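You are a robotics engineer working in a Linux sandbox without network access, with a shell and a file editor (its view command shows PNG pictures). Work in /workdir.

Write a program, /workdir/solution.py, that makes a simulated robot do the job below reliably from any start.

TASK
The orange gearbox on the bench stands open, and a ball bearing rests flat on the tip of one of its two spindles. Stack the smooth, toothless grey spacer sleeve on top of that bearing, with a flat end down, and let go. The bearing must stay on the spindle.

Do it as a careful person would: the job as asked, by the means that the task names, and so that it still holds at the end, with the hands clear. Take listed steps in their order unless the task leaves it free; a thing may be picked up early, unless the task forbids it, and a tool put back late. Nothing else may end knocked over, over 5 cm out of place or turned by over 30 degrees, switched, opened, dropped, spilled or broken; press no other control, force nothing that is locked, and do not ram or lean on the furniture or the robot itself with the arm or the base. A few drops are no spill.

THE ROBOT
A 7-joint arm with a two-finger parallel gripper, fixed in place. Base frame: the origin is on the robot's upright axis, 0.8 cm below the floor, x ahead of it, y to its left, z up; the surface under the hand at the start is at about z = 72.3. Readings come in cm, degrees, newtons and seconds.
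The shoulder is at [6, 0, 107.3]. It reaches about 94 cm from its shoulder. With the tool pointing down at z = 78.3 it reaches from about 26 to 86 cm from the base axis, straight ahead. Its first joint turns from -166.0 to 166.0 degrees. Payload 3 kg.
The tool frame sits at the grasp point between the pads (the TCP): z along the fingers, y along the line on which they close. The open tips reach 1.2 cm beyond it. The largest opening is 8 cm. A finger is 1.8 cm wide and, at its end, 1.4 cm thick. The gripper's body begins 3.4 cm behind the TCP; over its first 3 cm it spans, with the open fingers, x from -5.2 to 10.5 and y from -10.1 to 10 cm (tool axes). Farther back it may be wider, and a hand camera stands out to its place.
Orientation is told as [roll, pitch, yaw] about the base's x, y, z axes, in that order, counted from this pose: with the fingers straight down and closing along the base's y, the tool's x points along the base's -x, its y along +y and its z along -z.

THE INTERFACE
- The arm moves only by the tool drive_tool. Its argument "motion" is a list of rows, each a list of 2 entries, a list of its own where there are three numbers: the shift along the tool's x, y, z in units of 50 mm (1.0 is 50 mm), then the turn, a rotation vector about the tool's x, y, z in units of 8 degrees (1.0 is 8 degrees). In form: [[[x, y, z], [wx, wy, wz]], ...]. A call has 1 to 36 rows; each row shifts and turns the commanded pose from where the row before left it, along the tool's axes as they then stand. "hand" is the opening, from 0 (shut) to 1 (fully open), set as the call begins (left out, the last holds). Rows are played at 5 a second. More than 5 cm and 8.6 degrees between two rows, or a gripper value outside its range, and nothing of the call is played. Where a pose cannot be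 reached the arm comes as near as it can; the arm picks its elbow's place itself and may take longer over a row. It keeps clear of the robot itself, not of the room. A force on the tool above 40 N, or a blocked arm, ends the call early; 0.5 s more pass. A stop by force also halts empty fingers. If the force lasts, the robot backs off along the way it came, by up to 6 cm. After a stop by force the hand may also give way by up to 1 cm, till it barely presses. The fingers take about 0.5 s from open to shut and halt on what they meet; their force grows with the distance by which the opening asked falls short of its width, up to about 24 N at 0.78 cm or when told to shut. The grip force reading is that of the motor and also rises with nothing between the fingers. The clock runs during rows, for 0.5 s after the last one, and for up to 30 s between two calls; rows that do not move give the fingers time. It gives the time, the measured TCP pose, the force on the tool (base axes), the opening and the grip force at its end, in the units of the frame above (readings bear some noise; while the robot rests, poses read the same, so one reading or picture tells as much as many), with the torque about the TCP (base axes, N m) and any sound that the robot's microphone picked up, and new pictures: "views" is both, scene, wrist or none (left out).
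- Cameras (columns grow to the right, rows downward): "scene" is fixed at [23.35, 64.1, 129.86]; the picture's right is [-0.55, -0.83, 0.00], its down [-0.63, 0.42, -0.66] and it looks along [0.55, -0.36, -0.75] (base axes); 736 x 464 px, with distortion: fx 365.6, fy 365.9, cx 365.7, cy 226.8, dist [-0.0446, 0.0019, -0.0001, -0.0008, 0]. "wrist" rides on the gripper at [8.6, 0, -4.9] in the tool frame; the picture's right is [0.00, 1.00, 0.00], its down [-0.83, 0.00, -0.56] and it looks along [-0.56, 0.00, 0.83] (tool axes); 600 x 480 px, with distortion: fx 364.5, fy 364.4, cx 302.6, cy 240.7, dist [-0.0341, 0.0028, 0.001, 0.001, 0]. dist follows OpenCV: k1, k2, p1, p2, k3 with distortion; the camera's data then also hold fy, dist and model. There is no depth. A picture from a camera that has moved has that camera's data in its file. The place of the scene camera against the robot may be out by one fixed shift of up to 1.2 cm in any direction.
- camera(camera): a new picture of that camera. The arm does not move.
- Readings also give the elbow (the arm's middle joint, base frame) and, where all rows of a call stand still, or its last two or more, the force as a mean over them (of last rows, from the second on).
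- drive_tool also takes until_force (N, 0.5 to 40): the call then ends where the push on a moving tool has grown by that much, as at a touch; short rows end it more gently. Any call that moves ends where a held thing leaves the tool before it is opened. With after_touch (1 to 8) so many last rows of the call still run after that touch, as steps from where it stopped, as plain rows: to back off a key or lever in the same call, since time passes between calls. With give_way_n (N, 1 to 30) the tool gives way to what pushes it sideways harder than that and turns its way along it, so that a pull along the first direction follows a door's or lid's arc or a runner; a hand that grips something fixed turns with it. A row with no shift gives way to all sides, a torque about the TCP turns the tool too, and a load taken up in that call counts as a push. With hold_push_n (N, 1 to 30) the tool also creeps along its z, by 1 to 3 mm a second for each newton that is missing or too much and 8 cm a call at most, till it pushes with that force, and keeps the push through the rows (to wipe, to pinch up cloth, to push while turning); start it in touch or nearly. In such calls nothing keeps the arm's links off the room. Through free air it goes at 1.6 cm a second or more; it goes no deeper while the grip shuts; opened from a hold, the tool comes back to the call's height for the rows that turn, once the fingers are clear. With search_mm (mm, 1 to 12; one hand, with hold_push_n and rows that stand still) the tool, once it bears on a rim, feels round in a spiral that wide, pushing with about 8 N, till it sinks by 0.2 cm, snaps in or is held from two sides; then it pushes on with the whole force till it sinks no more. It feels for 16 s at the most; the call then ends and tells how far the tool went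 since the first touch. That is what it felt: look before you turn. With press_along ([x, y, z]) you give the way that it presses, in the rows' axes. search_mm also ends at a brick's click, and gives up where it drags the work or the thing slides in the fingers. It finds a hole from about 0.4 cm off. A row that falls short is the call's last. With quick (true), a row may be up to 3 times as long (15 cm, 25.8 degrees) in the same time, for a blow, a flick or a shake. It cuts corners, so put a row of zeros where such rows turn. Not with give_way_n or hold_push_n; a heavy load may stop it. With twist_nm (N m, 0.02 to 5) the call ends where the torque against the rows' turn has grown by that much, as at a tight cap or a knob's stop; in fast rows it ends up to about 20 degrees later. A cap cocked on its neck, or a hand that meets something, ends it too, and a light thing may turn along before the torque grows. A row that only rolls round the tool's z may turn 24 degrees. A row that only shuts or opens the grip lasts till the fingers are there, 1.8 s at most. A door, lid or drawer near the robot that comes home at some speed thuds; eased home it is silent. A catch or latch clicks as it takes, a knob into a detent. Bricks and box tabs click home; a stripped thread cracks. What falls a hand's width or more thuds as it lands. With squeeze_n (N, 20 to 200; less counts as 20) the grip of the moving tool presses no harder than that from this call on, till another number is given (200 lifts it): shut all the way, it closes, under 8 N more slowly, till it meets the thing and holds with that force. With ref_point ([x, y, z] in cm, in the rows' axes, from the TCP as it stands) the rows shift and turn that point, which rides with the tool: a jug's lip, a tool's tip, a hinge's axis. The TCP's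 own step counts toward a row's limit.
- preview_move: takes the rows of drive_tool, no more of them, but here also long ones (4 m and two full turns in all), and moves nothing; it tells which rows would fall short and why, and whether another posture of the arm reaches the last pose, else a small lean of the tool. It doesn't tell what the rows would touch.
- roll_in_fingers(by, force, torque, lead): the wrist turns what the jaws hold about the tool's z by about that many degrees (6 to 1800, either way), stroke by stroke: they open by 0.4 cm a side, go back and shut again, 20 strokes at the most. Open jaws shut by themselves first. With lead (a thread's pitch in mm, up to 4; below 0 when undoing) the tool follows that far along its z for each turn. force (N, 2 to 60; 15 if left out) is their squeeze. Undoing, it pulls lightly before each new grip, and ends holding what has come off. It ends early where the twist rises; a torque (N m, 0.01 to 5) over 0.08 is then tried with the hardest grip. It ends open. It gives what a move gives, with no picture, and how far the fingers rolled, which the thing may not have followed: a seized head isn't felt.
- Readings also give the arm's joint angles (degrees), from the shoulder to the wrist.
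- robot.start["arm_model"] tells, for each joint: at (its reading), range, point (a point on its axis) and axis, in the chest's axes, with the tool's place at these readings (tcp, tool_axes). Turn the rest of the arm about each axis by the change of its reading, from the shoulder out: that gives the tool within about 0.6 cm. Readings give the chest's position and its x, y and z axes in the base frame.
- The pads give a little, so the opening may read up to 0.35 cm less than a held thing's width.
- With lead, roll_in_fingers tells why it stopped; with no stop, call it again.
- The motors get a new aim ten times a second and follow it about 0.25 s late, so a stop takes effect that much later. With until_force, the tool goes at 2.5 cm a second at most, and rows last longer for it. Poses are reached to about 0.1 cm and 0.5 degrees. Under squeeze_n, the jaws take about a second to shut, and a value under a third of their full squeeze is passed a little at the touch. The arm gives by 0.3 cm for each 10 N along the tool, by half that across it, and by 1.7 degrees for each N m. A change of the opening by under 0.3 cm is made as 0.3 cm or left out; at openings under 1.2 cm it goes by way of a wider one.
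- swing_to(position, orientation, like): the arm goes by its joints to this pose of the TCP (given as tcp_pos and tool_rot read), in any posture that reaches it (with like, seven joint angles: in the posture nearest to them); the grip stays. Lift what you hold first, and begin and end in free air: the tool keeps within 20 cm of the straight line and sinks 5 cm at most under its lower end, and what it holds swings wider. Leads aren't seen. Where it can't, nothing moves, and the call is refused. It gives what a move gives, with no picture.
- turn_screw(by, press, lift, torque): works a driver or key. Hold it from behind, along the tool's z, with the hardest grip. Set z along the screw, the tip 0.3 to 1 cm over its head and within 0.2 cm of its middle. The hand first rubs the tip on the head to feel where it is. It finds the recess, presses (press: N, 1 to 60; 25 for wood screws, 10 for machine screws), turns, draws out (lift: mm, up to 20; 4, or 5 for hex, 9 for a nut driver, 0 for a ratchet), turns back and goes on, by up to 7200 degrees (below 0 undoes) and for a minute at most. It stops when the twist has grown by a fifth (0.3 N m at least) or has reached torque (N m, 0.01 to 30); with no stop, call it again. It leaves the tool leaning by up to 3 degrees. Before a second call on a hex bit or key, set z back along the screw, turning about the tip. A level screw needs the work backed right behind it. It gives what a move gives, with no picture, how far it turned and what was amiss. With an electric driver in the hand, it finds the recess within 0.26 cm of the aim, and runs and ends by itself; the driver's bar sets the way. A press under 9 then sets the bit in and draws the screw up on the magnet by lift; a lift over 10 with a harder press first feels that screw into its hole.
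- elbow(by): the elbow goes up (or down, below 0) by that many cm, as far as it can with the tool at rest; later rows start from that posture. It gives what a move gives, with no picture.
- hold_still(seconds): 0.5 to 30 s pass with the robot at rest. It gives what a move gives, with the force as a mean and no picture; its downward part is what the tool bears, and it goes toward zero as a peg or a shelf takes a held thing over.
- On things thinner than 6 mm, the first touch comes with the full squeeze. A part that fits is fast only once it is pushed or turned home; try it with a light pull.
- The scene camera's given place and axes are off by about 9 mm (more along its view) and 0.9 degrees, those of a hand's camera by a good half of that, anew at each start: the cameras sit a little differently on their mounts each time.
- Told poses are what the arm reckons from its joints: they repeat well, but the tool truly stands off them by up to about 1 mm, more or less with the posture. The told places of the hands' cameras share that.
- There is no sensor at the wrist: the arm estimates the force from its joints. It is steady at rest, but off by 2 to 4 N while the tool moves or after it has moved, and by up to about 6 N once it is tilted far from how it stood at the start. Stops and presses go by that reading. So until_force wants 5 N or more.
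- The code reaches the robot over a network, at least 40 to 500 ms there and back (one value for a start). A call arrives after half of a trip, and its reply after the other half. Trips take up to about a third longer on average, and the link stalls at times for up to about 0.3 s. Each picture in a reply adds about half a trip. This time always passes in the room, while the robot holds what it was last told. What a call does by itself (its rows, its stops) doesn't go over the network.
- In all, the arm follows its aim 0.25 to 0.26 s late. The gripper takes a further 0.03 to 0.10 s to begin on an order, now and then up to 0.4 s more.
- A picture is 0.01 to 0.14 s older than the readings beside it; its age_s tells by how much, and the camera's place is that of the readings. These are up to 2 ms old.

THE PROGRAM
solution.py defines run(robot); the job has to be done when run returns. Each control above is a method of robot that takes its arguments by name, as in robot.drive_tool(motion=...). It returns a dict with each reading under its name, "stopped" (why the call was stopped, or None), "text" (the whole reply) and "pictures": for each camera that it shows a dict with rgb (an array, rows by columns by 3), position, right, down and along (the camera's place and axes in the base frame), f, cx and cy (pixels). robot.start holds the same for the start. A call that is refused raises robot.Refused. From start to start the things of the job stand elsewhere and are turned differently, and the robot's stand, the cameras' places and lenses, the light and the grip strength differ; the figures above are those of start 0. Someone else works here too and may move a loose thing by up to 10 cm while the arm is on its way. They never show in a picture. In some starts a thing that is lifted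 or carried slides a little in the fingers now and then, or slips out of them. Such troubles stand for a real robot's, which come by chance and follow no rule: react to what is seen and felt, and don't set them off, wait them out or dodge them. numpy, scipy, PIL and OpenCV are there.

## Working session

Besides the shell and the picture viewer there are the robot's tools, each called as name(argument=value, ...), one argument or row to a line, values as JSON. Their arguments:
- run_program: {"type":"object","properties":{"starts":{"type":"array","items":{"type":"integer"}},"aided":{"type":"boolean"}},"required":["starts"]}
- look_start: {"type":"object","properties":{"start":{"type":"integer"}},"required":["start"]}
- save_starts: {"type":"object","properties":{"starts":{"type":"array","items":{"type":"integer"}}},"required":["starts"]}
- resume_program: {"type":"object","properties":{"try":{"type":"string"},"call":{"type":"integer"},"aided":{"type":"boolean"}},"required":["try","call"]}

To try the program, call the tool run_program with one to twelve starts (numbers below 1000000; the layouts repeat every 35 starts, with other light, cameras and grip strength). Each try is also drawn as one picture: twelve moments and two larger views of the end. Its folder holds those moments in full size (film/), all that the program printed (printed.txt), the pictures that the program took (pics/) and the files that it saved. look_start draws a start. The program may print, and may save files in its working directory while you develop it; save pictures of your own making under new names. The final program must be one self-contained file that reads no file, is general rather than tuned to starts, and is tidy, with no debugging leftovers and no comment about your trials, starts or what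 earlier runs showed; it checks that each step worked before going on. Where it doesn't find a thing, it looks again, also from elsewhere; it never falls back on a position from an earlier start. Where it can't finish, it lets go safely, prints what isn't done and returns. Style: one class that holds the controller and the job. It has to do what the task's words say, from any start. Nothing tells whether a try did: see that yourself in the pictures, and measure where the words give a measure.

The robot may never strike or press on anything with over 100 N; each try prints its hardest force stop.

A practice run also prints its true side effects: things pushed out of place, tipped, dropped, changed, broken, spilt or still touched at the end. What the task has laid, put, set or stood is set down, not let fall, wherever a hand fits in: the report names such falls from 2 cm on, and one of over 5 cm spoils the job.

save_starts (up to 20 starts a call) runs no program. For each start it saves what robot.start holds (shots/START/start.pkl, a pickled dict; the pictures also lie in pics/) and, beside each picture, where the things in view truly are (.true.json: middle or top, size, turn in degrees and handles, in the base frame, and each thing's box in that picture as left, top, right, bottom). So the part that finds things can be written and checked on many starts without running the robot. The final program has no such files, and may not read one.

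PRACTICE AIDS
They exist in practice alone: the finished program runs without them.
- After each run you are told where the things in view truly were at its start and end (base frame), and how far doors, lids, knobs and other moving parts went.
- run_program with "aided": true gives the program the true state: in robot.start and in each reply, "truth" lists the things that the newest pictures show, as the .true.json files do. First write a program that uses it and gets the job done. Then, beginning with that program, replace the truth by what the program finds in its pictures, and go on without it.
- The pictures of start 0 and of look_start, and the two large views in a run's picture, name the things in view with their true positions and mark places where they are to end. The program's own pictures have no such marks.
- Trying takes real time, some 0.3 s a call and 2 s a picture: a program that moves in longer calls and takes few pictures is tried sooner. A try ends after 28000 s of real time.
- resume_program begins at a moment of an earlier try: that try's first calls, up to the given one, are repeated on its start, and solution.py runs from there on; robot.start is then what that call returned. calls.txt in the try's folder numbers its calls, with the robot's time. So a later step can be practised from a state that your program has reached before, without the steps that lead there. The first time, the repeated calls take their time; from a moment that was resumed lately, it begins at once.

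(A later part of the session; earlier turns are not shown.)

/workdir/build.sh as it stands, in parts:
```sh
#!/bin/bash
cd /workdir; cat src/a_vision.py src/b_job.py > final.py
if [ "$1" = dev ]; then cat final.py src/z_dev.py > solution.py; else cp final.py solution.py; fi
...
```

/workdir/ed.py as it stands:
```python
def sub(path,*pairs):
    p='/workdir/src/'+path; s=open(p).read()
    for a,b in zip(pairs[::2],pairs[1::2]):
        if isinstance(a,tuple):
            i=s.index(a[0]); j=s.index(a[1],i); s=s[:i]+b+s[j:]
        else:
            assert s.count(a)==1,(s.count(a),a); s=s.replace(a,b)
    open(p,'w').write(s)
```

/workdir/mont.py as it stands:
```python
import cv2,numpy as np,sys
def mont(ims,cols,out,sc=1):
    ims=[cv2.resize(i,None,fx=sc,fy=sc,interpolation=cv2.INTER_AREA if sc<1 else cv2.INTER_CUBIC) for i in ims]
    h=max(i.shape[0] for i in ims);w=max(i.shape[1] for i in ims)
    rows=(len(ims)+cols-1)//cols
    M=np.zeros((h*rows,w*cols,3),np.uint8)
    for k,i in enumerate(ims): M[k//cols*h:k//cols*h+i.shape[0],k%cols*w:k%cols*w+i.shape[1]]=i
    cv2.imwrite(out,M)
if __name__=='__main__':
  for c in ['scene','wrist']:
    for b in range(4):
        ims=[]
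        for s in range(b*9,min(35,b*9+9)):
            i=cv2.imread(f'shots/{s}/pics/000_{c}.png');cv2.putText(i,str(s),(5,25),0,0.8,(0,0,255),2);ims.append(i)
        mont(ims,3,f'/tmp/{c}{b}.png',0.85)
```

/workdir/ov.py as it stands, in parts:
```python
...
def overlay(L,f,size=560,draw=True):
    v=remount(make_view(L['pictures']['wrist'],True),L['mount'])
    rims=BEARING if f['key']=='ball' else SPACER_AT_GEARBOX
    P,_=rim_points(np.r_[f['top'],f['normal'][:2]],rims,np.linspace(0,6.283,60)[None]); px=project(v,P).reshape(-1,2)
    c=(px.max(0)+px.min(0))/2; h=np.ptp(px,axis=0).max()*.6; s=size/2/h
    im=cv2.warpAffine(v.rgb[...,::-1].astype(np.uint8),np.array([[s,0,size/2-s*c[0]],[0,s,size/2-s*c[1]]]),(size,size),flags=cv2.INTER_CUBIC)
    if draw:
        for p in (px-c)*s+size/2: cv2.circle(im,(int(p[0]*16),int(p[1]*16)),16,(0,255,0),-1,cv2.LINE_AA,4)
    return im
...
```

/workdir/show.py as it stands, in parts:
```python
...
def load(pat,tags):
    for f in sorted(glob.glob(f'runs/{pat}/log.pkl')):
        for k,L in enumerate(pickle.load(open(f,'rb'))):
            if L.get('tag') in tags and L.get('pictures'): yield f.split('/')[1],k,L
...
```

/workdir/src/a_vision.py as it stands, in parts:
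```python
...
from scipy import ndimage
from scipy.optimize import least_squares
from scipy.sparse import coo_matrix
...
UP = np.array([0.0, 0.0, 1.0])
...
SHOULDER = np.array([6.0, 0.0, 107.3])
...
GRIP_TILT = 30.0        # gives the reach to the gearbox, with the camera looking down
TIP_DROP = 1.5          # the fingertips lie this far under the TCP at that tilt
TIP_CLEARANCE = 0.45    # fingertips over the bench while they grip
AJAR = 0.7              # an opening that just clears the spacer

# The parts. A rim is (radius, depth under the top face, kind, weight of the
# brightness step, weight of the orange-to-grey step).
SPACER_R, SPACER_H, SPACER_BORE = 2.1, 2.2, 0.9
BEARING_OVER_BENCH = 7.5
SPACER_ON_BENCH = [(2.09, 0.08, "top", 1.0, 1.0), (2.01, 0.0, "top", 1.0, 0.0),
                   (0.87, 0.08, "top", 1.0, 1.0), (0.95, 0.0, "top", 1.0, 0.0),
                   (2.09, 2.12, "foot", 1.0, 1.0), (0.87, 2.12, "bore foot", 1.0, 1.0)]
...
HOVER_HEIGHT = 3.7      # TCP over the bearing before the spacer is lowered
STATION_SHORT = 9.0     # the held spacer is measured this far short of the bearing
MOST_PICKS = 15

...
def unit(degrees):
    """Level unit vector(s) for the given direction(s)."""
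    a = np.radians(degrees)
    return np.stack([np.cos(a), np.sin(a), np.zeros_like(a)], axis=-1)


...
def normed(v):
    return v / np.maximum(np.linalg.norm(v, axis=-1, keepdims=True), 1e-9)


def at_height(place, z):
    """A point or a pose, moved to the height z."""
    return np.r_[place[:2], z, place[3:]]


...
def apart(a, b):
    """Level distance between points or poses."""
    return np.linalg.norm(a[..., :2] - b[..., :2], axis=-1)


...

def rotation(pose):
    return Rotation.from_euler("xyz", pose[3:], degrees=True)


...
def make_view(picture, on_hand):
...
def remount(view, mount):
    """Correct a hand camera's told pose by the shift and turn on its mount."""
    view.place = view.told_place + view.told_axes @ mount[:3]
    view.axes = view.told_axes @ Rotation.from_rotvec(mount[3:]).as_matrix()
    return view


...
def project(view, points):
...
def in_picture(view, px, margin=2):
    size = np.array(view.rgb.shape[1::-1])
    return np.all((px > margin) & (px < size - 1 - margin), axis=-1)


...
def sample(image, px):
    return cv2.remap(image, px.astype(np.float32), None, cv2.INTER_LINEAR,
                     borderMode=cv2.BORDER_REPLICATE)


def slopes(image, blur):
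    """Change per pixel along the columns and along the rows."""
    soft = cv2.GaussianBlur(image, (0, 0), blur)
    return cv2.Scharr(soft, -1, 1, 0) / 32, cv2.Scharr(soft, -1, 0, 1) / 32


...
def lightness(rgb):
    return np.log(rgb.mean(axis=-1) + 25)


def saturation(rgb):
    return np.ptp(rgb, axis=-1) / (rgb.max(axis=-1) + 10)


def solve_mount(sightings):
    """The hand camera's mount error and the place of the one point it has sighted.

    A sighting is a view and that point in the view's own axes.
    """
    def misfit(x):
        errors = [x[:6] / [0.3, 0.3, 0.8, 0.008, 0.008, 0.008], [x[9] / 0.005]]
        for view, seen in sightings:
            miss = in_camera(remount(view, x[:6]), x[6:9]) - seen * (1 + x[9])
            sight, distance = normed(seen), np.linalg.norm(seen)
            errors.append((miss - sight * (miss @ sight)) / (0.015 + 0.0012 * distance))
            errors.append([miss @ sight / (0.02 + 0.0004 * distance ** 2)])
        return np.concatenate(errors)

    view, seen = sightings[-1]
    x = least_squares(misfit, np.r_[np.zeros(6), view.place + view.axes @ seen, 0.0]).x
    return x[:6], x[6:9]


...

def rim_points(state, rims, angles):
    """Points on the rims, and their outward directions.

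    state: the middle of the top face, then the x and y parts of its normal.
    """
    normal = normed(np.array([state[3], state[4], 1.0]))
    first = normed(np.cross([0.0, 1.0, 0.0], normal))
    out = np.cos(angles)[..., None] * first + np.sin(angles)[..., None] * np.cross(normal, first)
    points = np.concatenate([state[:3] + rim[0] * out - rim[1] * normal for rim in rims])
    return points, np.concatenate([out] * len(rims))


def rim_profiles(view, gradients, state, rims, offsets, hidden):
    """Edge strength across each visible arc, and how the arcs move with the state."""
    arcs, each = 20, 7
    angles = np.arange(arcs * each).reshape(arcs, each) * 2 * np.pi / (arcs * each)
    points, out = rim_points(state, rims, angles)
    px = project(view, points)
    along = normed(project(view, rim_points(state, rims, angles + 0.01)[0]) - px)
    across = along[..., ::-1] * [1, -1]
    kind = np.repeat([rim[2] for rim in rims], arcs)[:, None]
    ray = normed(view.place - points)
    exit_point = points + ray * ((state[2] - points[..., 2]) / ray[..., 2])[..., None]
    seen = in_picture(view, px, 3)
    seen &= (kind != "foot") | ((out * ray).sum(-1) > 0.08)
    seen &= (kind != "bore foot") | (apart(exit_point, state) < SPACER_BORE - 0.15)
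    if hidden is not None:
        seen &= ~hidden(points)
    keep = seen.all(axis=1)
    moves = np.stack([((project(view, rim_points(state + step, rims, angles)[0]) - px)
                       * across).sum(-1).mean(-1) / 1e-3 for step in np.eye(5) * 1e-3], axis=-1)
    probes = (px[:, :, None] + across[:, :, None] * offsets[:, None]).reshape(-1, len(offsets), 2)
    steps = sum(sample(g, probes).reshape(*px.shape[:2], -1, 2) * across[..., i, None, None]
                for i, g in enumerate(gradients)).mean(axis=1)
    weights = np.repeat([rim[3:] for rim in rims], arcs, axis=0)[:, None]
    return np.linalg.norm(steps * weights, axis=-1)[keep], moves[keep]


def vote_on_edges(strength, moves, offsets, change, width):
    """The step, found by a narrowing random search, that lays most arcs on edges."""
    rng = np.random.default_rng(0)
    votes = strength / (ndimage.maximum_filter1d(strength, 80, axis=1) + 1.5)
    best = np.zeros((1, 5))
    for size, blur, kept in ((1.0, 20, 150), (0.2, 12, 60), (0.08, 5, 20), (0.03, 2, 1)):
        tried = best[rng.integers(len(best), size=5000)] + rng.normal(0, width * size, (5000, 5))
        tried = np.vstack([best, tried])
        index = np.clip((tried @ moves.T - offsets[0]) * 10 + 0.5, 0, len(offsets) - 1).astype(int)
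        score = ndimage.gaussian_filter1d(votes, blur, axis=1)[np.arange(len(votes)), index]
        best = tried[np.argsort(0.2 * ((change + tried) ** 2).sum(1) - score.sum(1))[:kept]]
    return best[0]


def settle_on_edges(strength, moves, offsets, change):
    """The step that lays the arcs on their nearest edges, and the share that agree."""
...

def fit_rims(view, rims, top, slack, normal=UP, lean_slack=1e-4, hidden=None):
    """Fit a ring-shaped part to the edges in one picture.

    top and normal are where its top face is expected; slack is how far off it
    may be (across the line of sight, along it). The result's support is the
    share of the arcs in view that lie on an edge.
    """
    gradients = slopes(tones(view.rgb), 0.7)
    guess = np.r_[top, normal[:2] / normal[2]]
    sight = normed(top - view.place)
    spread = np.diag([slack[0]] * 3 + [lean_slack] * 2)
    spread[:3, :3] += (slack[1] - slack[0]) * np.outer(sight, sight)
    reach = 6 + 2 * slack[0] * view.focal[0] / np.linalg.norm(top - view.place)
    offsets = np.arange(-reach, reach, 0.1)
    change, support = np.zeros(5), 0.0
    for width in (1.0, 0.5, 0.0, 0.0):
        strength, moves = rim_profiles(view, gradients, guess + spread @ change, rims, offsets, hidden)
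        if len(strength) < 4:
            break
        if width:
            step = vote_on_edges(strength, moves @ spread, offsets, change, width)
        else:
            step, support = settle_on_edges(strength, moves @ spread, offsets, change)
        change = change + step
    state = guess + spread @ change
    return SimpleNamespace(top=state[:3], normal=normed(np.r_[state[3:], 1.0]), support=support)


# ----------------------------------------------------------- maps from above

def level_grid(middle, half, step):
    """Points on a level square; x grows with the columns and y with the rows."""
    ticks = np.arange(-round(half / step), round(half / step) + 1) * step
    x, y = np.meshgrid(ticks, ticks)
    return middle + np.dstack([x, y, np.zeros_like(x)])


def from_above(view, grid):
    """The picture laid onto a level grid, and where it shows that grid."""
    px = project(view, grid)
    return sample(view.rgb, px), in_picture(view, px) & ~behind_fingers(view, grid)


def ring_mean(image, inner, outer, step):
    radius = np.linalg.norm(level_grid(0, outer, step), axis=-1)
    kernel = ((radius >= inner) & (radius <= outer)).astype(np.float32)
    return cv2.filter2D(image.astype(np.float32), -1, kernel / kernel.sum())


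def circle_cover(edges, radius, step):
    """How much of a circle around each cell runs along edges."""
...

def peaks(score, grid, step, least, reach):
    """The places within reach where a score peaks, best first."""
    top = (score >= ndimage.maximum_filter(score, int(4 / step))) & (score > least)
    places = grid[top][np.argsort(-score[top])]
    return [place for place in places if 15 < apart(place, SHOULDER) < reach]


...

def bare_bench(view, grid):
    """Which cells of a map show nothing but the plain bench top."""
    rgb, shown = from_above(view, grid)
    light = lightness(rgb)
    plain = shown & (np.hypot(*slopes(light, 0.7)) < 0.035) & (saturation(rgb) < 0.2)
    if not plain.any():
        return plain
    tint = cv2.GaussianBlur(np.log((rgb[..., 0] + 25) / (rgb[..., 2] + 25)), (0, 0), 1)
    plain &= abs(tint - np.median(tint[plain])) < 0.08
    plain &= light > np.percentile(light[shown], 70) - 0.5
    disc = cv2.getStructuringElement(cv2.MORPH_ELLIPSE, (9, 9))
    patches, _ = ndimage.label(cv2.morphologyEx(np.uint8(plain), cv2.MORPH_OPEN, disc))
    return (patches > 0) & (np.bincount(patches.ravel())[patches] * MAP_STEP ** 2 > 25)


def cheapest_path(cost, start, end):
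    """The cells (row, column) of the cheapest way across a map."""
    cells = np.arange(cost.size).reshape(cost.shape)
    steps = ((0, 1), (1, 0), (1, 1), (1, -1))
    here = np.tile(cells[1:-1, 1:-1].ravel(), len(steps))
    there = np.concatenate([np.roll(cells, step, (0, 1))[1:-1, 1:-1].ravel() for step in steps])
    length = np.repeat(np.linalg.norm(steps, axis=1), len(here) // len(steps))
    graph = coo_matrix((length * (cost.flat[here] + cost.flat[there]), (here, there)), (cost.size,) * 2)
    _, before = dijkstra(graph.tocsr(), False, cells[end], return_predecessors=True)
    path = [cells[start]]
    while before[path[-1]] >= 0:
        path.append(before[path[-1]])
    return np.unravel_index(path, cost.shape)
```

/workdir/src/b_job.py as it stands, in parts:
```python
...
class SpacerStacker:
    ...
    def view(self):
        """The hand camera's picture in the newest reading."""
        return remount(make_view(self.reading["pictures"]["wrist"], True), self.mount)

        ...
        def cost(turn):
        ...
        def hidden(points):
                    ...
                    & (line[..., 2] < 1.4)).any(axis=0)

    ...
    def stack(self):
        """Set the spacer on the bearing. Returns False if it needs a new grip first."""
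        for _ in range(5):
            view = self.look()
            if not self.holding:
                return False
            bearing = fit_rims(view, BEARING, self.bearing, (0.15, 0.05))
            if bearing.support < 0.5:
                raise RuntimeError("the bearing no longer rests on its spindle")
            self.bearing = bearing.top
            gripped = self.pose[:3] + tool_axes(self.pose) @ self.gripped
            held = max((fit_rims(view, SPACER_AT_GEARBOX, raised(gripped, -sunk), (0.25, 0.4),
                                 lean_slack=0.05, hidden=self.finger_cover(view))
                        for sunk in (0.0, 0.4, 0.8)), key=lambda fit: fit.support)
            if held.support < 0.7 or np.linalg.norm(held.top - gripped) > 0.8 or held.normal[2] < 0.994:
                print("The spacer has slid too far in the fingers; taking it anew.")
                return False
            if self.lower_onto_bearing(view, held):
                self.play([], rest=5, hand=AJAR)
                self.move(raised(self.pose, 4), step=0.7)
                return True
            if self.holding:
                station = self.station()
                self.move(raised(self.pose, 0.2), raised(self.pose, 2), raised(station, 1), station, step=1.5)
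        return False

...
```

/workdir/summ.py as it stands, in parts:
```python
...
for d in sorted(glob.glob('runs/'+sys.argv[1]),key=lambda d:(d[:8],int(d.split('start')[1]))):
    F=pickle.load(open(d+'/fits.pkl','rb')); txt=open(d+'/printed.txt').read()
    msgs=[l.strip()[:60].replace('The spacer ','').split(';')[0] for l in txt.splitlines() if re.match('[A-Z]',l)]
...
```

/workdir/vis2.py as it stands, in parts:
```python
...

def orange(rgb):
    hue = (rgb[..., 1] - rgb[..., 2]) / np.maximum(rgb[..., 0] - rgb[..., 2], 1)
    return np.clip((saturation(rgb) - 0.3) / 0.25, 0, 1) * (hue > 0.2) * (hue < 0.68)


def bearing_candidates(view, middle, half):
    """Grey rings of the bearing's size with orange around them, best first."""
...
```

View /tmp/a.png

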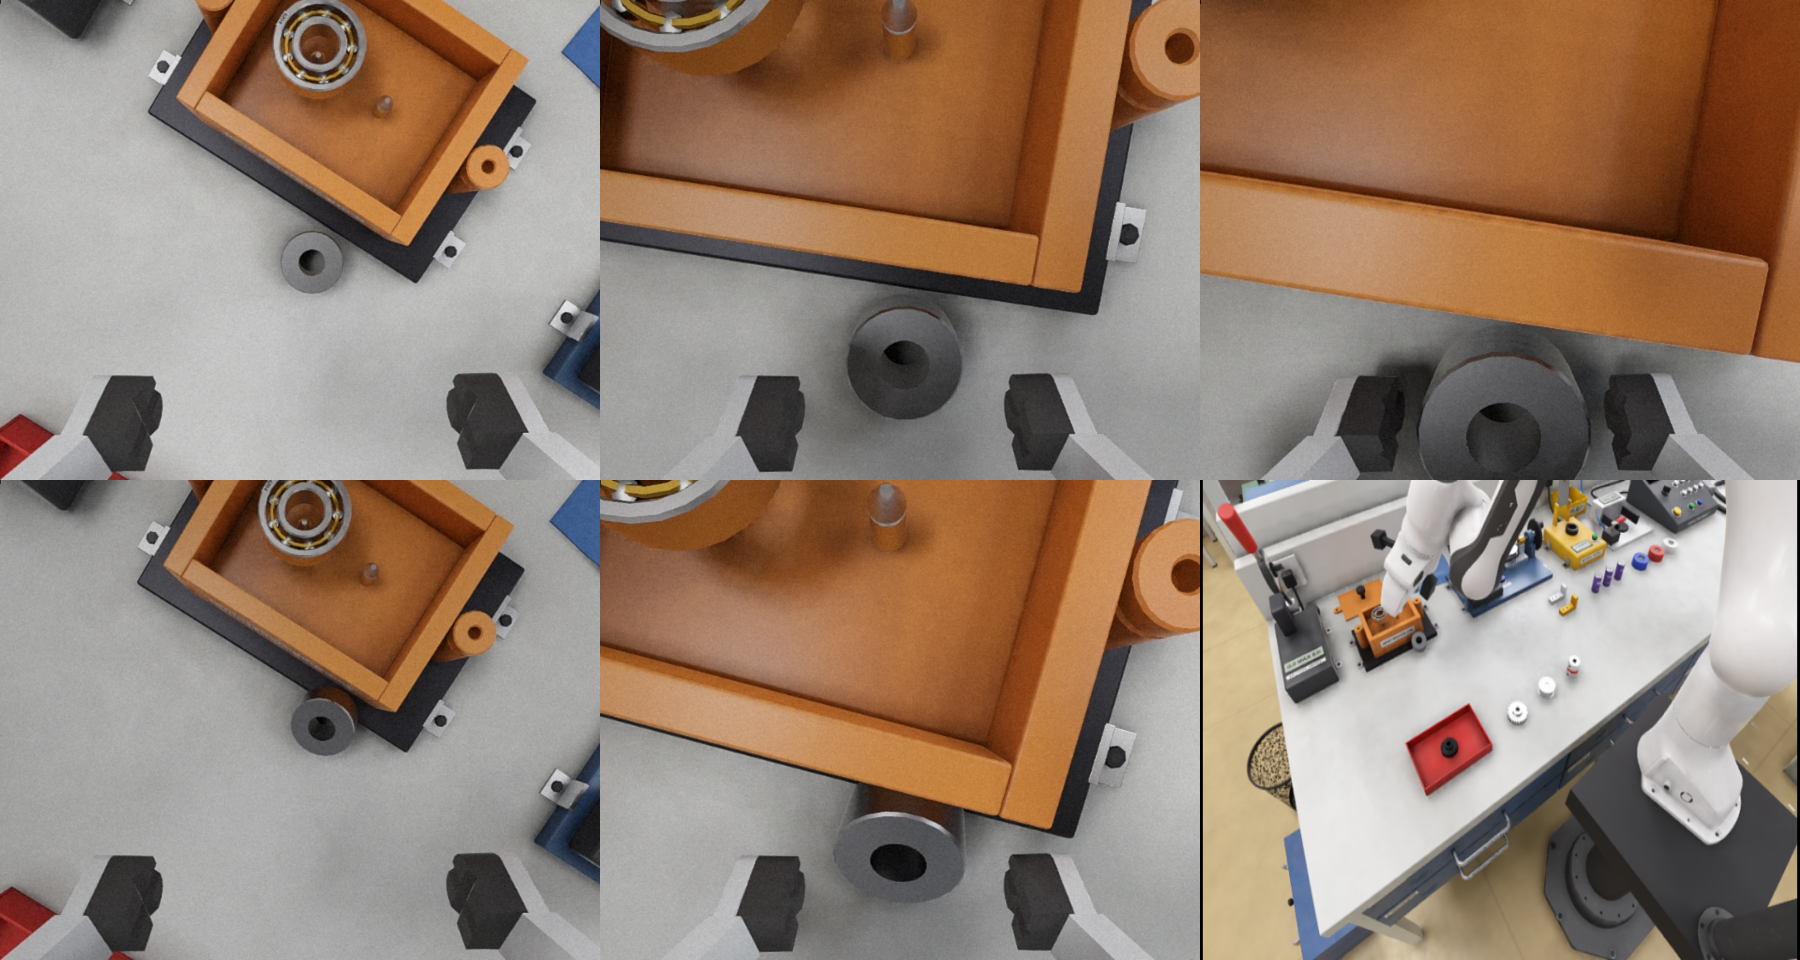

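```bash
cd /workdir
python3 - <<'E'
import pickle,glob,numpy as np,sys
sys.path.insert(0,'src')
from a_vision import *
from mont import mont
for d in sorted(glob.glob('runs/009*')+glob.glob('runs/010*')):
    F=pickle.load(open(d+'/fits.pkl','rb'))
    print(d,[f['moved'].round(2).tolist() for f in F if f['key']=='ball' and f['who']=='stack'])
# plane sweep over the fixture row for heights
L=pickle.load(open('runs/009_start0/log.pkl','rb')); m=L[-1]['mount']; B=L[-1]['B']
V=[remount(make_view(l['pictures']['wrist'],True),m) for l in L if l.get('pictures') and l['clock']<28]
ims=[]
for h in (1,3,5,6,7,9):
    g=level_grid(at_height(B,72.3+h),32,.11); acc=0;n=0
    for v in (V[1],V[4],V[5],V[6]):
        rgb,sh=from_above(v,g); acc=acc+rgb*sh[...,None]; n=n+sh[...,None]
    im=(acc/np.maximum(n,1))[...,::-1].astype(np.uint8).copy(); cv2.putText(im,str(h),(5,25),0,1,(0,0,255),2); ims.append(im)
mont(ims,3,'/tmp/a.png')
E
```

```text
runs/009_start0 [[0.01, -0.01, -0.03]]
runs/009_start30 []
runs/009_start4 [[-0.05, -0.23, -0.07]]
runs/010_start1 [[0.01, -0.01, -0.01]]
runs/010_start13 [[0.0, 0.01, -0.01]]
runs/010_start2 [[-0.02, 0.02, 0.0]]
runs/010_start30 [[0.36, -0.07, 0.12]]
runs/010_start8 [[0.04, -0.01, -0.01]]
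runs/010_start9 [[-0.02, 0.19, 0.15]]
```

View /tmp/a.png

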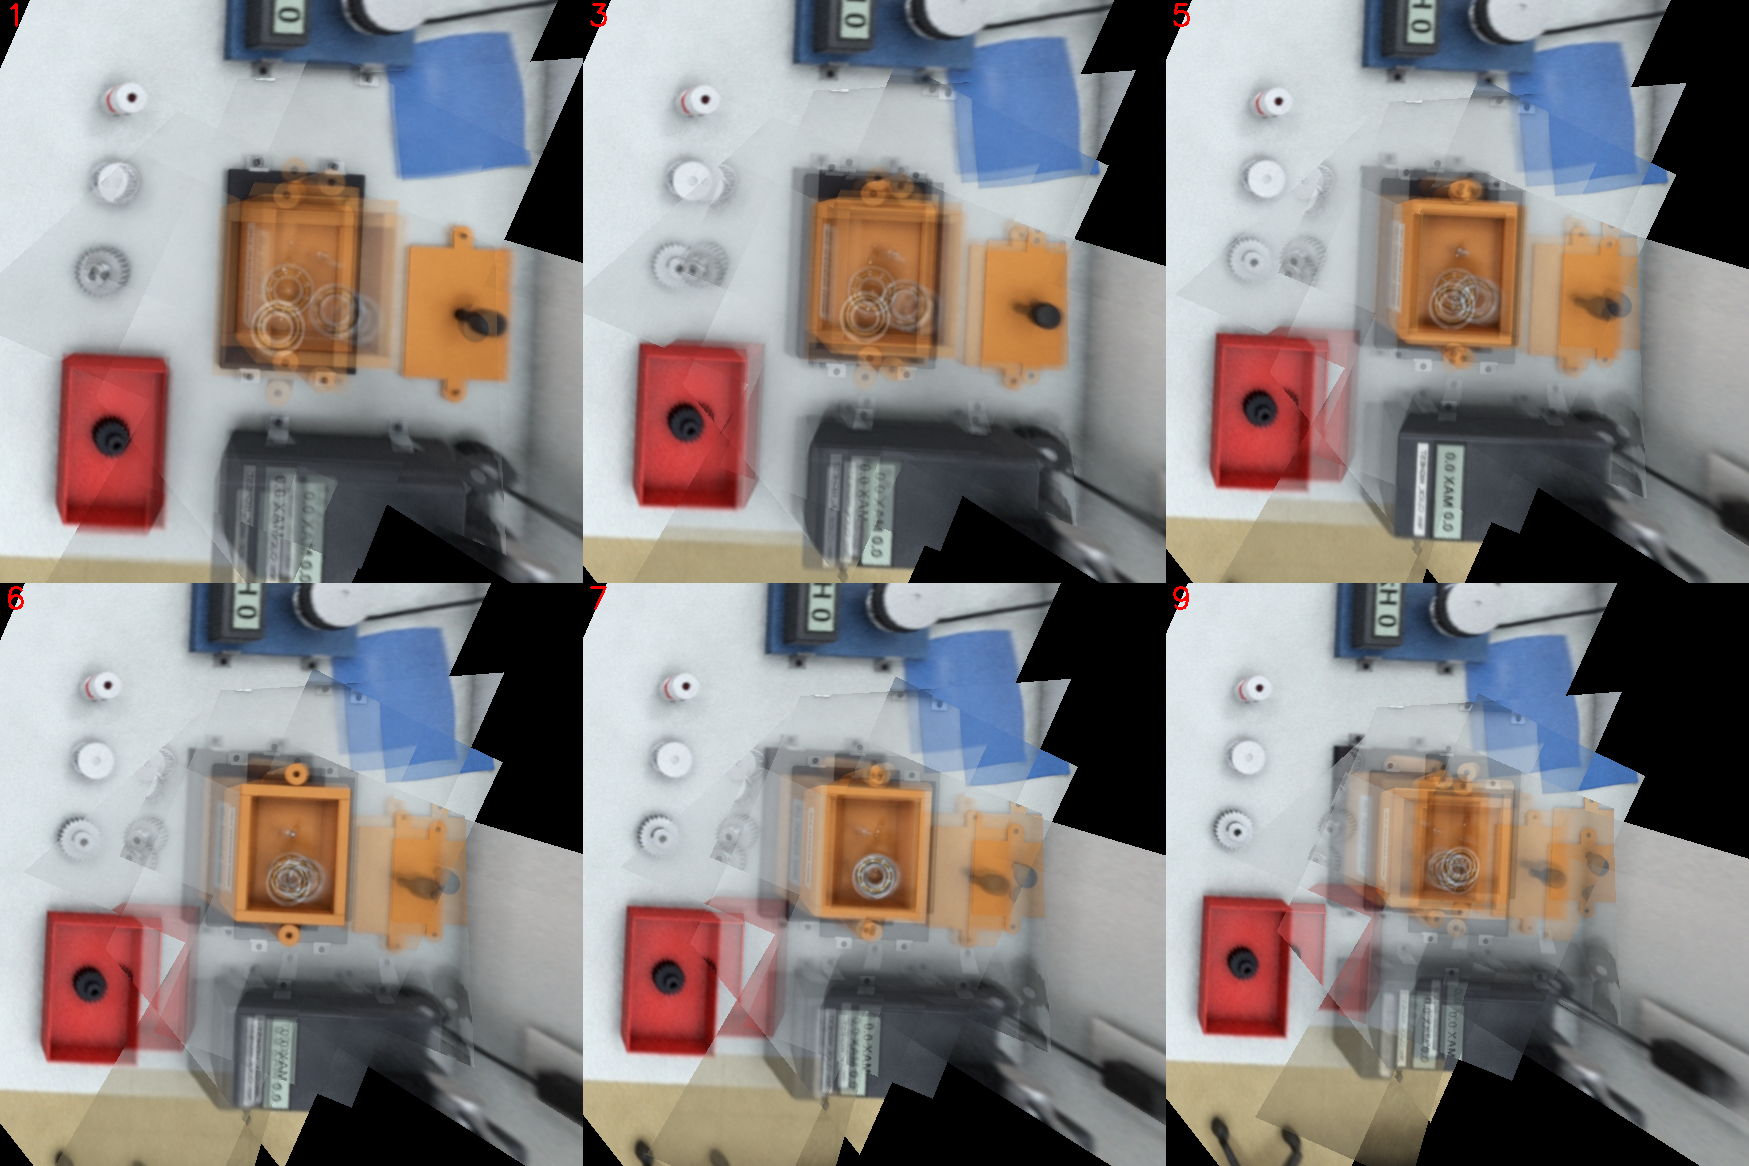

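```bash
cd /workdir && for r in 009_start4 010_start30 010_start9; do echo $r; grep -E 'ball|SHORT' runs/$r/printed.txt | cut -c1-140; done; python3 - <<'E'
import pickle,numpy as np
for r in ('009_start4','010_start30','010_start9','009_start0','010_start2'):
    L=pickle.load(open(f'runs/{r}/log.pkl','rb')); print(r)
    for f in [f for f in pickle.load(open(f'runs/{r}/fits.pkl','rb')) if f['key']=='ball'][2:]:
        l=L[f['k']]; print('  ',l['tcp_pos'],l['joint angles'])
E
```

```text
009_start4
    fit find_bearing ball sup 0.71 moved [-1.33 -1.31  1.46] lean [-0. -0.] ERR [-1.28, -0.76, 1.56, 0]
    fit measure_bearing ball sup 0.94 moved [ 0.94  0.77 -1.49] lean [0. 0.] ERR [-0.09, 0.51, 0.07, 0]
20.0 look/move 15 [69.18, 50.66, 95.81] [0.0, -2.9, 78.6] F [1.1, -0.4, -3.2] gap 8.0  SHORT
    fit measure_bearing ball sup 0.99 moved [-0.04  0.02  0.03] lean [ 0. -0.] ERR [-0.38, 0.28, 0.1, 0]
22.2 look/move 23 [69.09, 50.63, 95.81] [0.1, -2.8, 79.5] F [-0.1, -0.3, -2.2] gap 8.0  SHORT
    fit measure_bearing ball sup 0.99 moved [ 0.01  0.01 -0.02] lean [-0. -0.] ERR [0.01, 0.03, 0.26, 0]
24.3 look/move 23 [68.74, 50.44, 95.27] [-0.2, -0.9, 86.3] F [1.0, 0.4, -0.8] gap 8.0  SHORT
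    fit measure_bearing ball sup 0.97 moved [ 0.01 -0.01  0.02] lean [-0. -0.] ERR [0.02, 0.02, 0.28, 0]
26.2 look/move 22 [68.73, 50.43, 95.14] [-0.2, -0.9, 87.3] F [0.3, -0.2, -1.8] gap 8.0  SHORT
    fit measure_bearing ball sup 0.96 moved [-0.    0.01 -0.01] lean [-0. -0.] ERR [0.01, 0.04, 0.25, 0]
    fit stack ball sup 0.88 moved [-0.05 -0.23 -0.07] lean [-0. -0.] ERR [-0.04, -0.2, 0.2, 0]
010_start30
    fit measure_bearing ball sup 0.86 moved [ 0.61  0.35 -0.94] lean [0. 0.] ERR [-0.19, -0.2, -0.24, 0]
22.2 look/move 15 [76.55, 41.0, 94.72] [-0.1, -4.0, 49.6] F [-0.2, -1.1, -0.9] gap 8.0  SHORT
    fit measure_bearing ball sup 0.90 moved [ 0.05 -0.05  0.08] lean [0. 0.] ERR [-0.14, -0.24, -0.17, 0]
23.9 look/move 26 [76.44, 41.0, 94.69] [0.2, -3.6, 51.3] F [-0.8, 0.1, -0.7] gap 8.0  SHORT
    fit measure_bearing ball sup 0.88 moved [-0.   -0.03  0.01] lean [0. 0.] ERR [-0.1, -0.02, -0.36, 0]
25.7 look/move 26 [76.26, 40.9, 94.4] [-0.1, -2.9, 54.8] F [0.1, -0.3, -0.3] gap 8.0  SHORT
    fit measure_bearing ball sup 0.88 moved [-0.01 -0.    0.02] lean [0. 0.] ERR [-0.07, 0.01, -0.36, 0]
27.4 look/move 25 [76.26, 40.89, 94.28] [-0.1, -2.9, 55.8] F [0.3, -0.6, 0.5] gap 8.0  SHORT
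    fit measure_bearing ball sup 0.86 moved [-0.02 -0.03  0.04] lean [0. 0.] ERR [-0.1, -0.01, -0.35, 0]
    fit stack ball sup 0.95 moved [ 0.36 -0.07  0.12] lean [-0.  0.] ERR [0.29, -0.05, -0.26, 0]
010_start9
    fit measure_bearing ball sup 0.95 moved [ 0.44  0.45 -0.75] lean [0. 0.] ERR [0.34, 0.25, -0.95, 0]
19.2 look/move 15 [76.88, 39.65, 94.82] [0.0, -3.2, 65.8] F [1.8, -0.6, 0.2] gap 8.0  SHORT
    fit measure_bearing ball sup 0.99 moved [0.04 0.05 0.03] lean [ 0. -0.] ERR [0.13, 0.3, -0.92, 0]
20.9 look/move 24 [76.65, 39.72, 94.83] [-0.3, -2.6, 69.5] F [1.7, -1.1, -0.2] gap 8.0  SHORT
    fit measure_bearing ball sup 0.99 moved [-0.02 -0.02 -0.02] lean [0. 0.] ERR [0.08, -0.02, -0.71, 0]
23.0 look/move 23 [75.97, 39.5, 93.6] [-0.4, 0.5, 83.0] F [1.9, -0.7, -0.2] gap 8.0  SHORT
    fit measure_bearing ball sup 0.99 moved [-0.   -0.02 -0.04] lean [ 0. -0.] ERR [0.12, -0.06, -0.72, 0]
24.7 look/move 21 [75.93, 39.52, 93.25] [-0.5, 1.2, 86.2] F [1.9, -0.5, 0.8] gap 8.0  SHORT
    fit measure_bearing ball sup 1.00 moved [-0.02 -0.04  0.02] lean [-0. -0.] ERR [0.13, -0.09, -0.6, 0]
    fit stack ball sup 0.96 moved [-0.02  0.19  0.15] lean [-0. -0.] ERR [0.13, 0.13, -0.45, 0]
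009_start4
   [69.17, 50.66, 95.85] [36.2, 69.5, 8.0, 24.7, -5.7, 83.7, -39.0]
   [69.11, 50.63, 95.83] [36.2, 69.7, 8.1, 24.4, -5.8, 84.0, -40.0]
   [68.74, 50.44, 95.24] [36.6, 69.6, 8.0, 25.2, -6.9, 84.7, -46.4]
   [68.72, 50.44, 95.14] [36.6, 69.6, 8.1, 25.2, -7.0, 84.6, -47.3]
   [64.78, 49.48, 83.39] [13.3, 54.0, 28.6, 89.5, -59.5, 17.6, -141.0]
010_start30
   [76.44, 40.98, 94.67] [26.7, 70.4, 12.1, 25.4, -10.1, 81.4, -19.6]
   [76.25, 40.9, 94.4] [26.7, 70.5, 12.3, 25.4, -10.6, 81.9, -22.9]
   [76.26, 40.89, 94.3] [26.7, 70.5, 12.4, 25.5, -10.6, 81.8, -23.9]
   [73.99, 41.18, 82.2] [3.2, 61.4, 34.0, 80.6, -63.0, 23.6, -142.7]
010_start9
   [76.66, 39.72, 94.8] [26.5, 70.8, 10.0, 24.0, -8.1, 83.3, -39.0]
   [75.99, 39.5, 93.63] [27.9, 71.7, 6.9, 23.4, -7.2, 85.1, -52.2]
   [75.95, 39.5, 93.29] [28.5, 68.7, 4.1, 29.2, -5.2, 82.4, -55.4]
   [72.04, 39.03, 82.88] [7.2, 52.9, 24.0, 90.2, -55.0, 14.9, -142.8]
009_start0
   [79.89, 26.59, 95.98] [19.1, 54.2, 1.2, 51.5, -0.9, 74.1, -93.4]
   [75.38, 30.5, 96.08] [9.6, 33.7, 14.9, 99.5, -20.3, 18.4, -166.6]
   [70.01, 28.31, 83.45] [16.3, 39.4, 4.3, 110.5, -28.1, 0.6, -157.0]
   [78.27, 31.82, 83.53] [14.8, 51.6, 8.9, 87.6, -22.9, 11.7, -163.7]
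   [70.09, 28.12, 83.45] [18.2, 39.2, 2.8, 111.3, -21.6, -0.3, -161.9]
010_start2
   [71.66, 47.1, 94.77] [34.3, 65.6, 2.6, 33.2, -0.5, 79.5, -45.8]
   [66.93, 46.56, 82.35] [24.3, 50.4, 12.1, 92.4, -34.5, 9.6, -154.9]
   [73.97, 52.04, 82.54] [25.4, 67.6, 18.5, 60.6, -30.1, 25.4, -164.9]
   [66.92, 46.47, 82.64] [23.8, 50.0, 12.5, 92.8, -35.5, 9.4, -154.3]
```

```bash
cd /workdir && python3 - <<'E'
from ed import sub
sub('a_vision.py',
('TIP_DROP =','TIP_CLEARANCE'),'',
'''AJAR = 0.7              # an opening that just clears the spacer
''','''AJAR = 0.7              # an opening that just clears the spacer
FINGER_POINTS = np.array([(x, side * y, z) for x in (-0.9, 0.0, 0.9) for side in (-1, 1)
                          for y in (3.0, 3.7, 4.4) for z in (1.2, 0.0, -1.2)])
BODY_POINTS = np.array([(x, y, -3.4) for x in np.linspace(-5.2, 10.5, 16) for y in range(-10, 11)])
''',
'''BEARING_OVER_BENCH = 7.5
''','''BEARING_HEIGHT, WALL_HEIGHT = 7.5, 6.0      # tops of the bearing and the gearbox, over its foot
''',
'''STATION_SHORT = 9.0     # the held spacer is measured this far short of the bearing
''','''GUARD = 12.0            # newtons at which a move near other things is stopped
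''',
'''def rotation(pose):''','''def face_axes(normal):
    """Two unit vectors that span the face with the given normal."""
    return np.eye(3)[:2] - np.outer(normal[:2], normal + UP) / (1 + normal[2])


def rotation(pose):''',
'''def solve_mount(''','''def orange(rgb):
    hue = (rgb[..., 1] - rgb[..., 2]) / np.maximum(rgb[..., 0] - rgb[..., 2], 1)
    return np.clip((saturation(rgb) - 0.3) / 0.25, 0, 1) * (hue > 0.2) * (hue < 0.68)


def solve_mount(''',
('def rim_points','def vote_on_edges'),'''def rim_points(state, rims, angles):
    """Points on the rims, and their outward directions.

    state: the middle of the top face, then its normal.
    """
    normal = normed(state[3:])
    out = np.dstack([np.cos(angles), np.sin(angles)]) @ face_axes(normal)
    points = np.concatenate([state[:3] + rim[0] * out - rim[1] * normal for rim in rims])
    return points, np.concatenate([out] * len(rims))


def rim_profiles(view, gradients, state, spread, rims, offsets, hidden):
    """Edge strength across each visible arc, and how the arcs move with the state."""
    arcs, each = 20, 7
    angles = np.arange(arcs * each).reshape(arcs, each) * 2 * np.pi / (arcs * each)
    points, out = rim_points(state, rims, angles)
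    px = project(view, points)
    along = normed(project(view, rim_points(state, rims, angles + 0.01)[0]) - px)
    across = along[..., ::-1] * [1, -1]
    kind = np.repeat([rim[2] for rim in rims], arcs)[:, None]
    ray, offset = normed(view.place - points), points - state[:3]
    crossing = offset - ray * (offset @ state[3:] / np.maximum(ray @ state[3:], 1e-3))[..., None]
    seen = in_picture(view, px, 3)
    seen &= (kind != "foot") | ((out * ray).sum(-1) > 0.08)
    seen &= (kind != "bore foot") | (np.linalg.norm(crossing, axis=-1) < SPACER_BORE - 0.15)
    if hidden is not None:
        seen &= ~hidden(points)
    keep = seen.all(axis=1)
    moves = np.stack([((project(view, rim_points(state + 0.01 * way, rims, angles)[0]) - px)
                       * across).sum(-1).mean(-1) / 0.01 for way in spread.T], axis=-1)
    probes = (px[:, :, None] + across[:, :, None] * offsets[:, None]).reshape(-1, len(offsets), 2)
    steps = sum(sample(g, probes).reshape(*px.shape[:2], -1, 2) * across[..., i, None, None]
                for i, g in enumerate(gradients)).mean(axis=1)
    weights = np.repeat([rim[3:] for rim in rims], arcs, axis=0)[:, None]
    return np.linalg.norm(steps * weights, axis=-1)[keep], moves[keep]


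''',
('    guess = np.r_[top, normal[:2]','\n\n# ----------------------------------------------------------- maps'),
'''    guess = np.r_[top, normal]
    sight = normed(top - view.place)
    spread = block_diag(slack[0] * np.eye(3) + (slack[1] - slack[0]) * np.outer(sight, sight),
                        lean_slack * face_axes(normal).T)
    reach = 6 + 2 * slack[0] * view.focal[0] / np.linalg.norm(top - view.place)
    offsets = np.arange(-reach, reach, 0.1)
    change, support = np.zeros(5), 0.0
    for width in (1.0, 0.5, 0.0, 0.0):
        state = guess + spread @ change
        strength, moves = rim_profiles(view, gradients, state, spread, rims, offsets, hidden)
        if len(strength) < 8:
            break
        if width:
            step = vote_on_edges(strength, moves, offsets, change, width)
        else:
            step, support = settle_on_edges(strength, moves, offsets, change)
        change = change + step
    state = guess + spread @ change
    return SimpleNamespace(top=state[:3], normal=normed(state[3:]), support=support)


def spacer_middle(fit):
    return fit.top - fit.normal * SPACER_H / 2


def lean(normal):
    """How far a face is from level."""
    return np.degrees(np.arccos(min(normal[2], 1.0)))
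''',
'lean_slack=1e-4','lean_slack=0.0',
'from scipy.optimize','from scipy.linalg import block_diag\nfrom scipy.optimize',
('def peaks','def bare_bench'),'''def peaks(score, grid, step, reach):
    """(score, place) wherever a score has a clear peak within reach, best first."""
    top = (score >= ndimage.maximum_filter(score, int(4 / step))) & (score > 0.35)
    found = sorted(zip(score[top], grid[top]), key=lambda peak: -peak[0])
    return [peak for peak in found if 15 < apart(peak[1], SHOULDER) < reach]


def bearing_candidates(view, middle, half):
    """Places of grey rings of the bearing's size with orange around them."""
    step = 0.25
    grid = level_grid(middle, half, step)
    rgb, shown = from_above(view, grid)
    steel = np.clip((0.55 - saturation(rgb)) / 0.35, 0, 1) * np.clip(rgb[..., 2] / 40 - 1, 0, 1)
    around = ring_mean(orange(rgb) * shown, 2.7, 4.6, step) / (ring_mean(shown, 2.7, 4.6, step) + 0.05)
    score = ring_mean(steel * shown, 1.9, 2.4, step) * np.clip(2 * around - 0.9, 0, 1)
    return [place for _, place in peaks(score * shown, grid, step, 96)]


def spacer_candidates(view, bench, normal):
    """(score, place, normal) of plain grey faces with the spacer's rim and bore."""
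    step, along = 0.125, view.axes[:, 2]
    height = bench + SPACER_H * normal[2] + SPACER_R * np.linalg.norm(normal[:2])
    distance = (height - view.place[2]) / along[2]
    face = face_axes(normal)
    slanted = face - np.outer(face[:, 2] / along[2], along)
    grid = view.place + distance * along + level_grid(0, distance, step)[..., :2] @ slanted
    px = project(view, grid)
    rgb = sample(view.rgb, px)
    light = lightness(rgb)
    gx, gy = slopes(light, 0.8)
    slope = np.hypot(gx, gy)
    edges = np.array([gx * gx - gy * gy, 2 * gx * gy]) / (slope ** 2 + 0.012 ** 2)
    hollow = ring_mean(light, 1.15, 1.85, step) - ring_mean(light, 0.5, 0.8, step)
    rough = ring_mean(slope, 1.35, 1.65, step) / (ring_mean(slope, 0.75, 1.05, step) + 1e-3)
    score = (circle_cover(edges, SPACER_R, step) * circle_cover(edges, SPACER_BORE, step)
             * np.clip(0.3 + 2 * hollow, 0, 1) * np.clip(1.5 - 4 * rough, 0, 1)
             * np.clip(3 - 10 * ring_mean(saturation(rgb), 1.15, 1.85, step), 0, 1))
    return [(*peak, normal) for peak in peaks(score * in_picture(view, px, 5), grid, step, 86)]


def spot_spacer(view, bench):
    """The fit of the spacer in a view, be it flat, leaning or on its side, or None."""
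    fits = [fit_rims(view, SPACER_ON_BENCH, place, (0.3, 0.5))
            for _, place, _ in spacer_candidates(view, bench, UP)[:1]]
    if not fits or fits[0].support < 0.7:
        normals = [np.sin(tilt) * unit(toward) + np.cos(tilt) * UP
                   for tilt, count in zip(np.radians([22, 42, 62, 90]), (8, 12, 16, 24))
                   for toward in np.arange(count) * 360 / count]
        found = [candidate for normal in normals if -normal @ view.axes[:, 2] > 0.35
                 for candidate in spacer_candidates(view, bench, normal)]
        fits += [fit_rims(view, SPACER_ON_BENCH, place, (0.3, 0.5), normal, 0.15)
                 for _, place, normal in sorted(found, key=lambda peak: -peak[0])[:8]]
    return max((fit for fit in fits if fit.support > 0.55), key=lambda fit: fit.support, default=None)


''',
'''def cheapest_path(cost, start, end):''','''def lowest_cell(cost):
    return np.unravel_index(np.argmin(cost), cost.shape)


def cheapest_path(cost, start, end):''')
E
cat > t6.py <<'E'
import sys,pickle,time,glob; sys.path.insert(0,'src')
from a_vision import *
from ov import *
ims=[]
def test(l,bench,name):
    l.setdefault('mount',np.zeros(6))
    v=remount(make_view(l['pictures']['wrist'],True),l['mount']); t0=time.time(); f=spot_spacer(v,bench)
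    t=[t for t in l['truth'] if 'spacer' in t['name']]
    if f is None: print(name,l['tag'],None,t and t[0]['tilt'],'%.1fs'%(time.time()-t0)); return
    print(name,l['tag'],'sup %.2f lean %.0f'%(f.support,lean(f.normal)),t and (t[0]['tilt'],(spacer_middle(f)-t[0]['centre']).round(1)),'%.1fs'%(time.time()-t0))
    ims.append(overlay(l,dict(key='s',top=f.top,normal=f.normal),300))
if __name__=='__main__':
  for l in pickle.load(open('runs/010_start1/log.pkl','rb')):
    if l.get('pictures') and 225<l['clock']<250: test(l,72.5,'1')
  for l in pickle.load(open('runs/007_start8/log.pkl','rb'))[-16:]:
    if 'wrist' in (l.get('pictures') or {}): test(l,72.0,'8')
  mont(ims,6,'/tmp/a.png')
E
sed -i "s/f\['normal'\]\[:2\]\]/f['normal']]/" ov.py; python3 t6.py
```

```text
1 find_spacer/look sup 0.98 lean 27 (153, array([-0. ,  0. ,  0.1])) 3.4s
1 pick_spacer/look sup 0.66 lean 27 (153, array([-0.1, -0. ,  0.1])) 1.5s
1 find_spacer/look sup 0.96 lean 27 (153, array([-0.1,  0. ,  0.1])) 3.5s
1 pick_spacer/look sup 0.66 lean 26 (153, array([-0.1, -0. ,  0. ])) 1.5s
8 b2 None 0 4.0s
8 b3 None 0 1.9s
8 b4 None 0 1.8s
8 s1 sup 0.69 lean 1 (0, array([-0.3, -0.1,  1.6])) 3.3s
8 s2 sup 0.84 lean 0 (0, array([-0.2,  0.1,  1.5])) 0.1s
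8 s3 None 0 0.4s
8 grip None 0 0.4s
8 lift None 0 1.9s
8 c1 None 90 1.9s
8 survey None 92 8.7s
8 s1 None 92 2.6s
```

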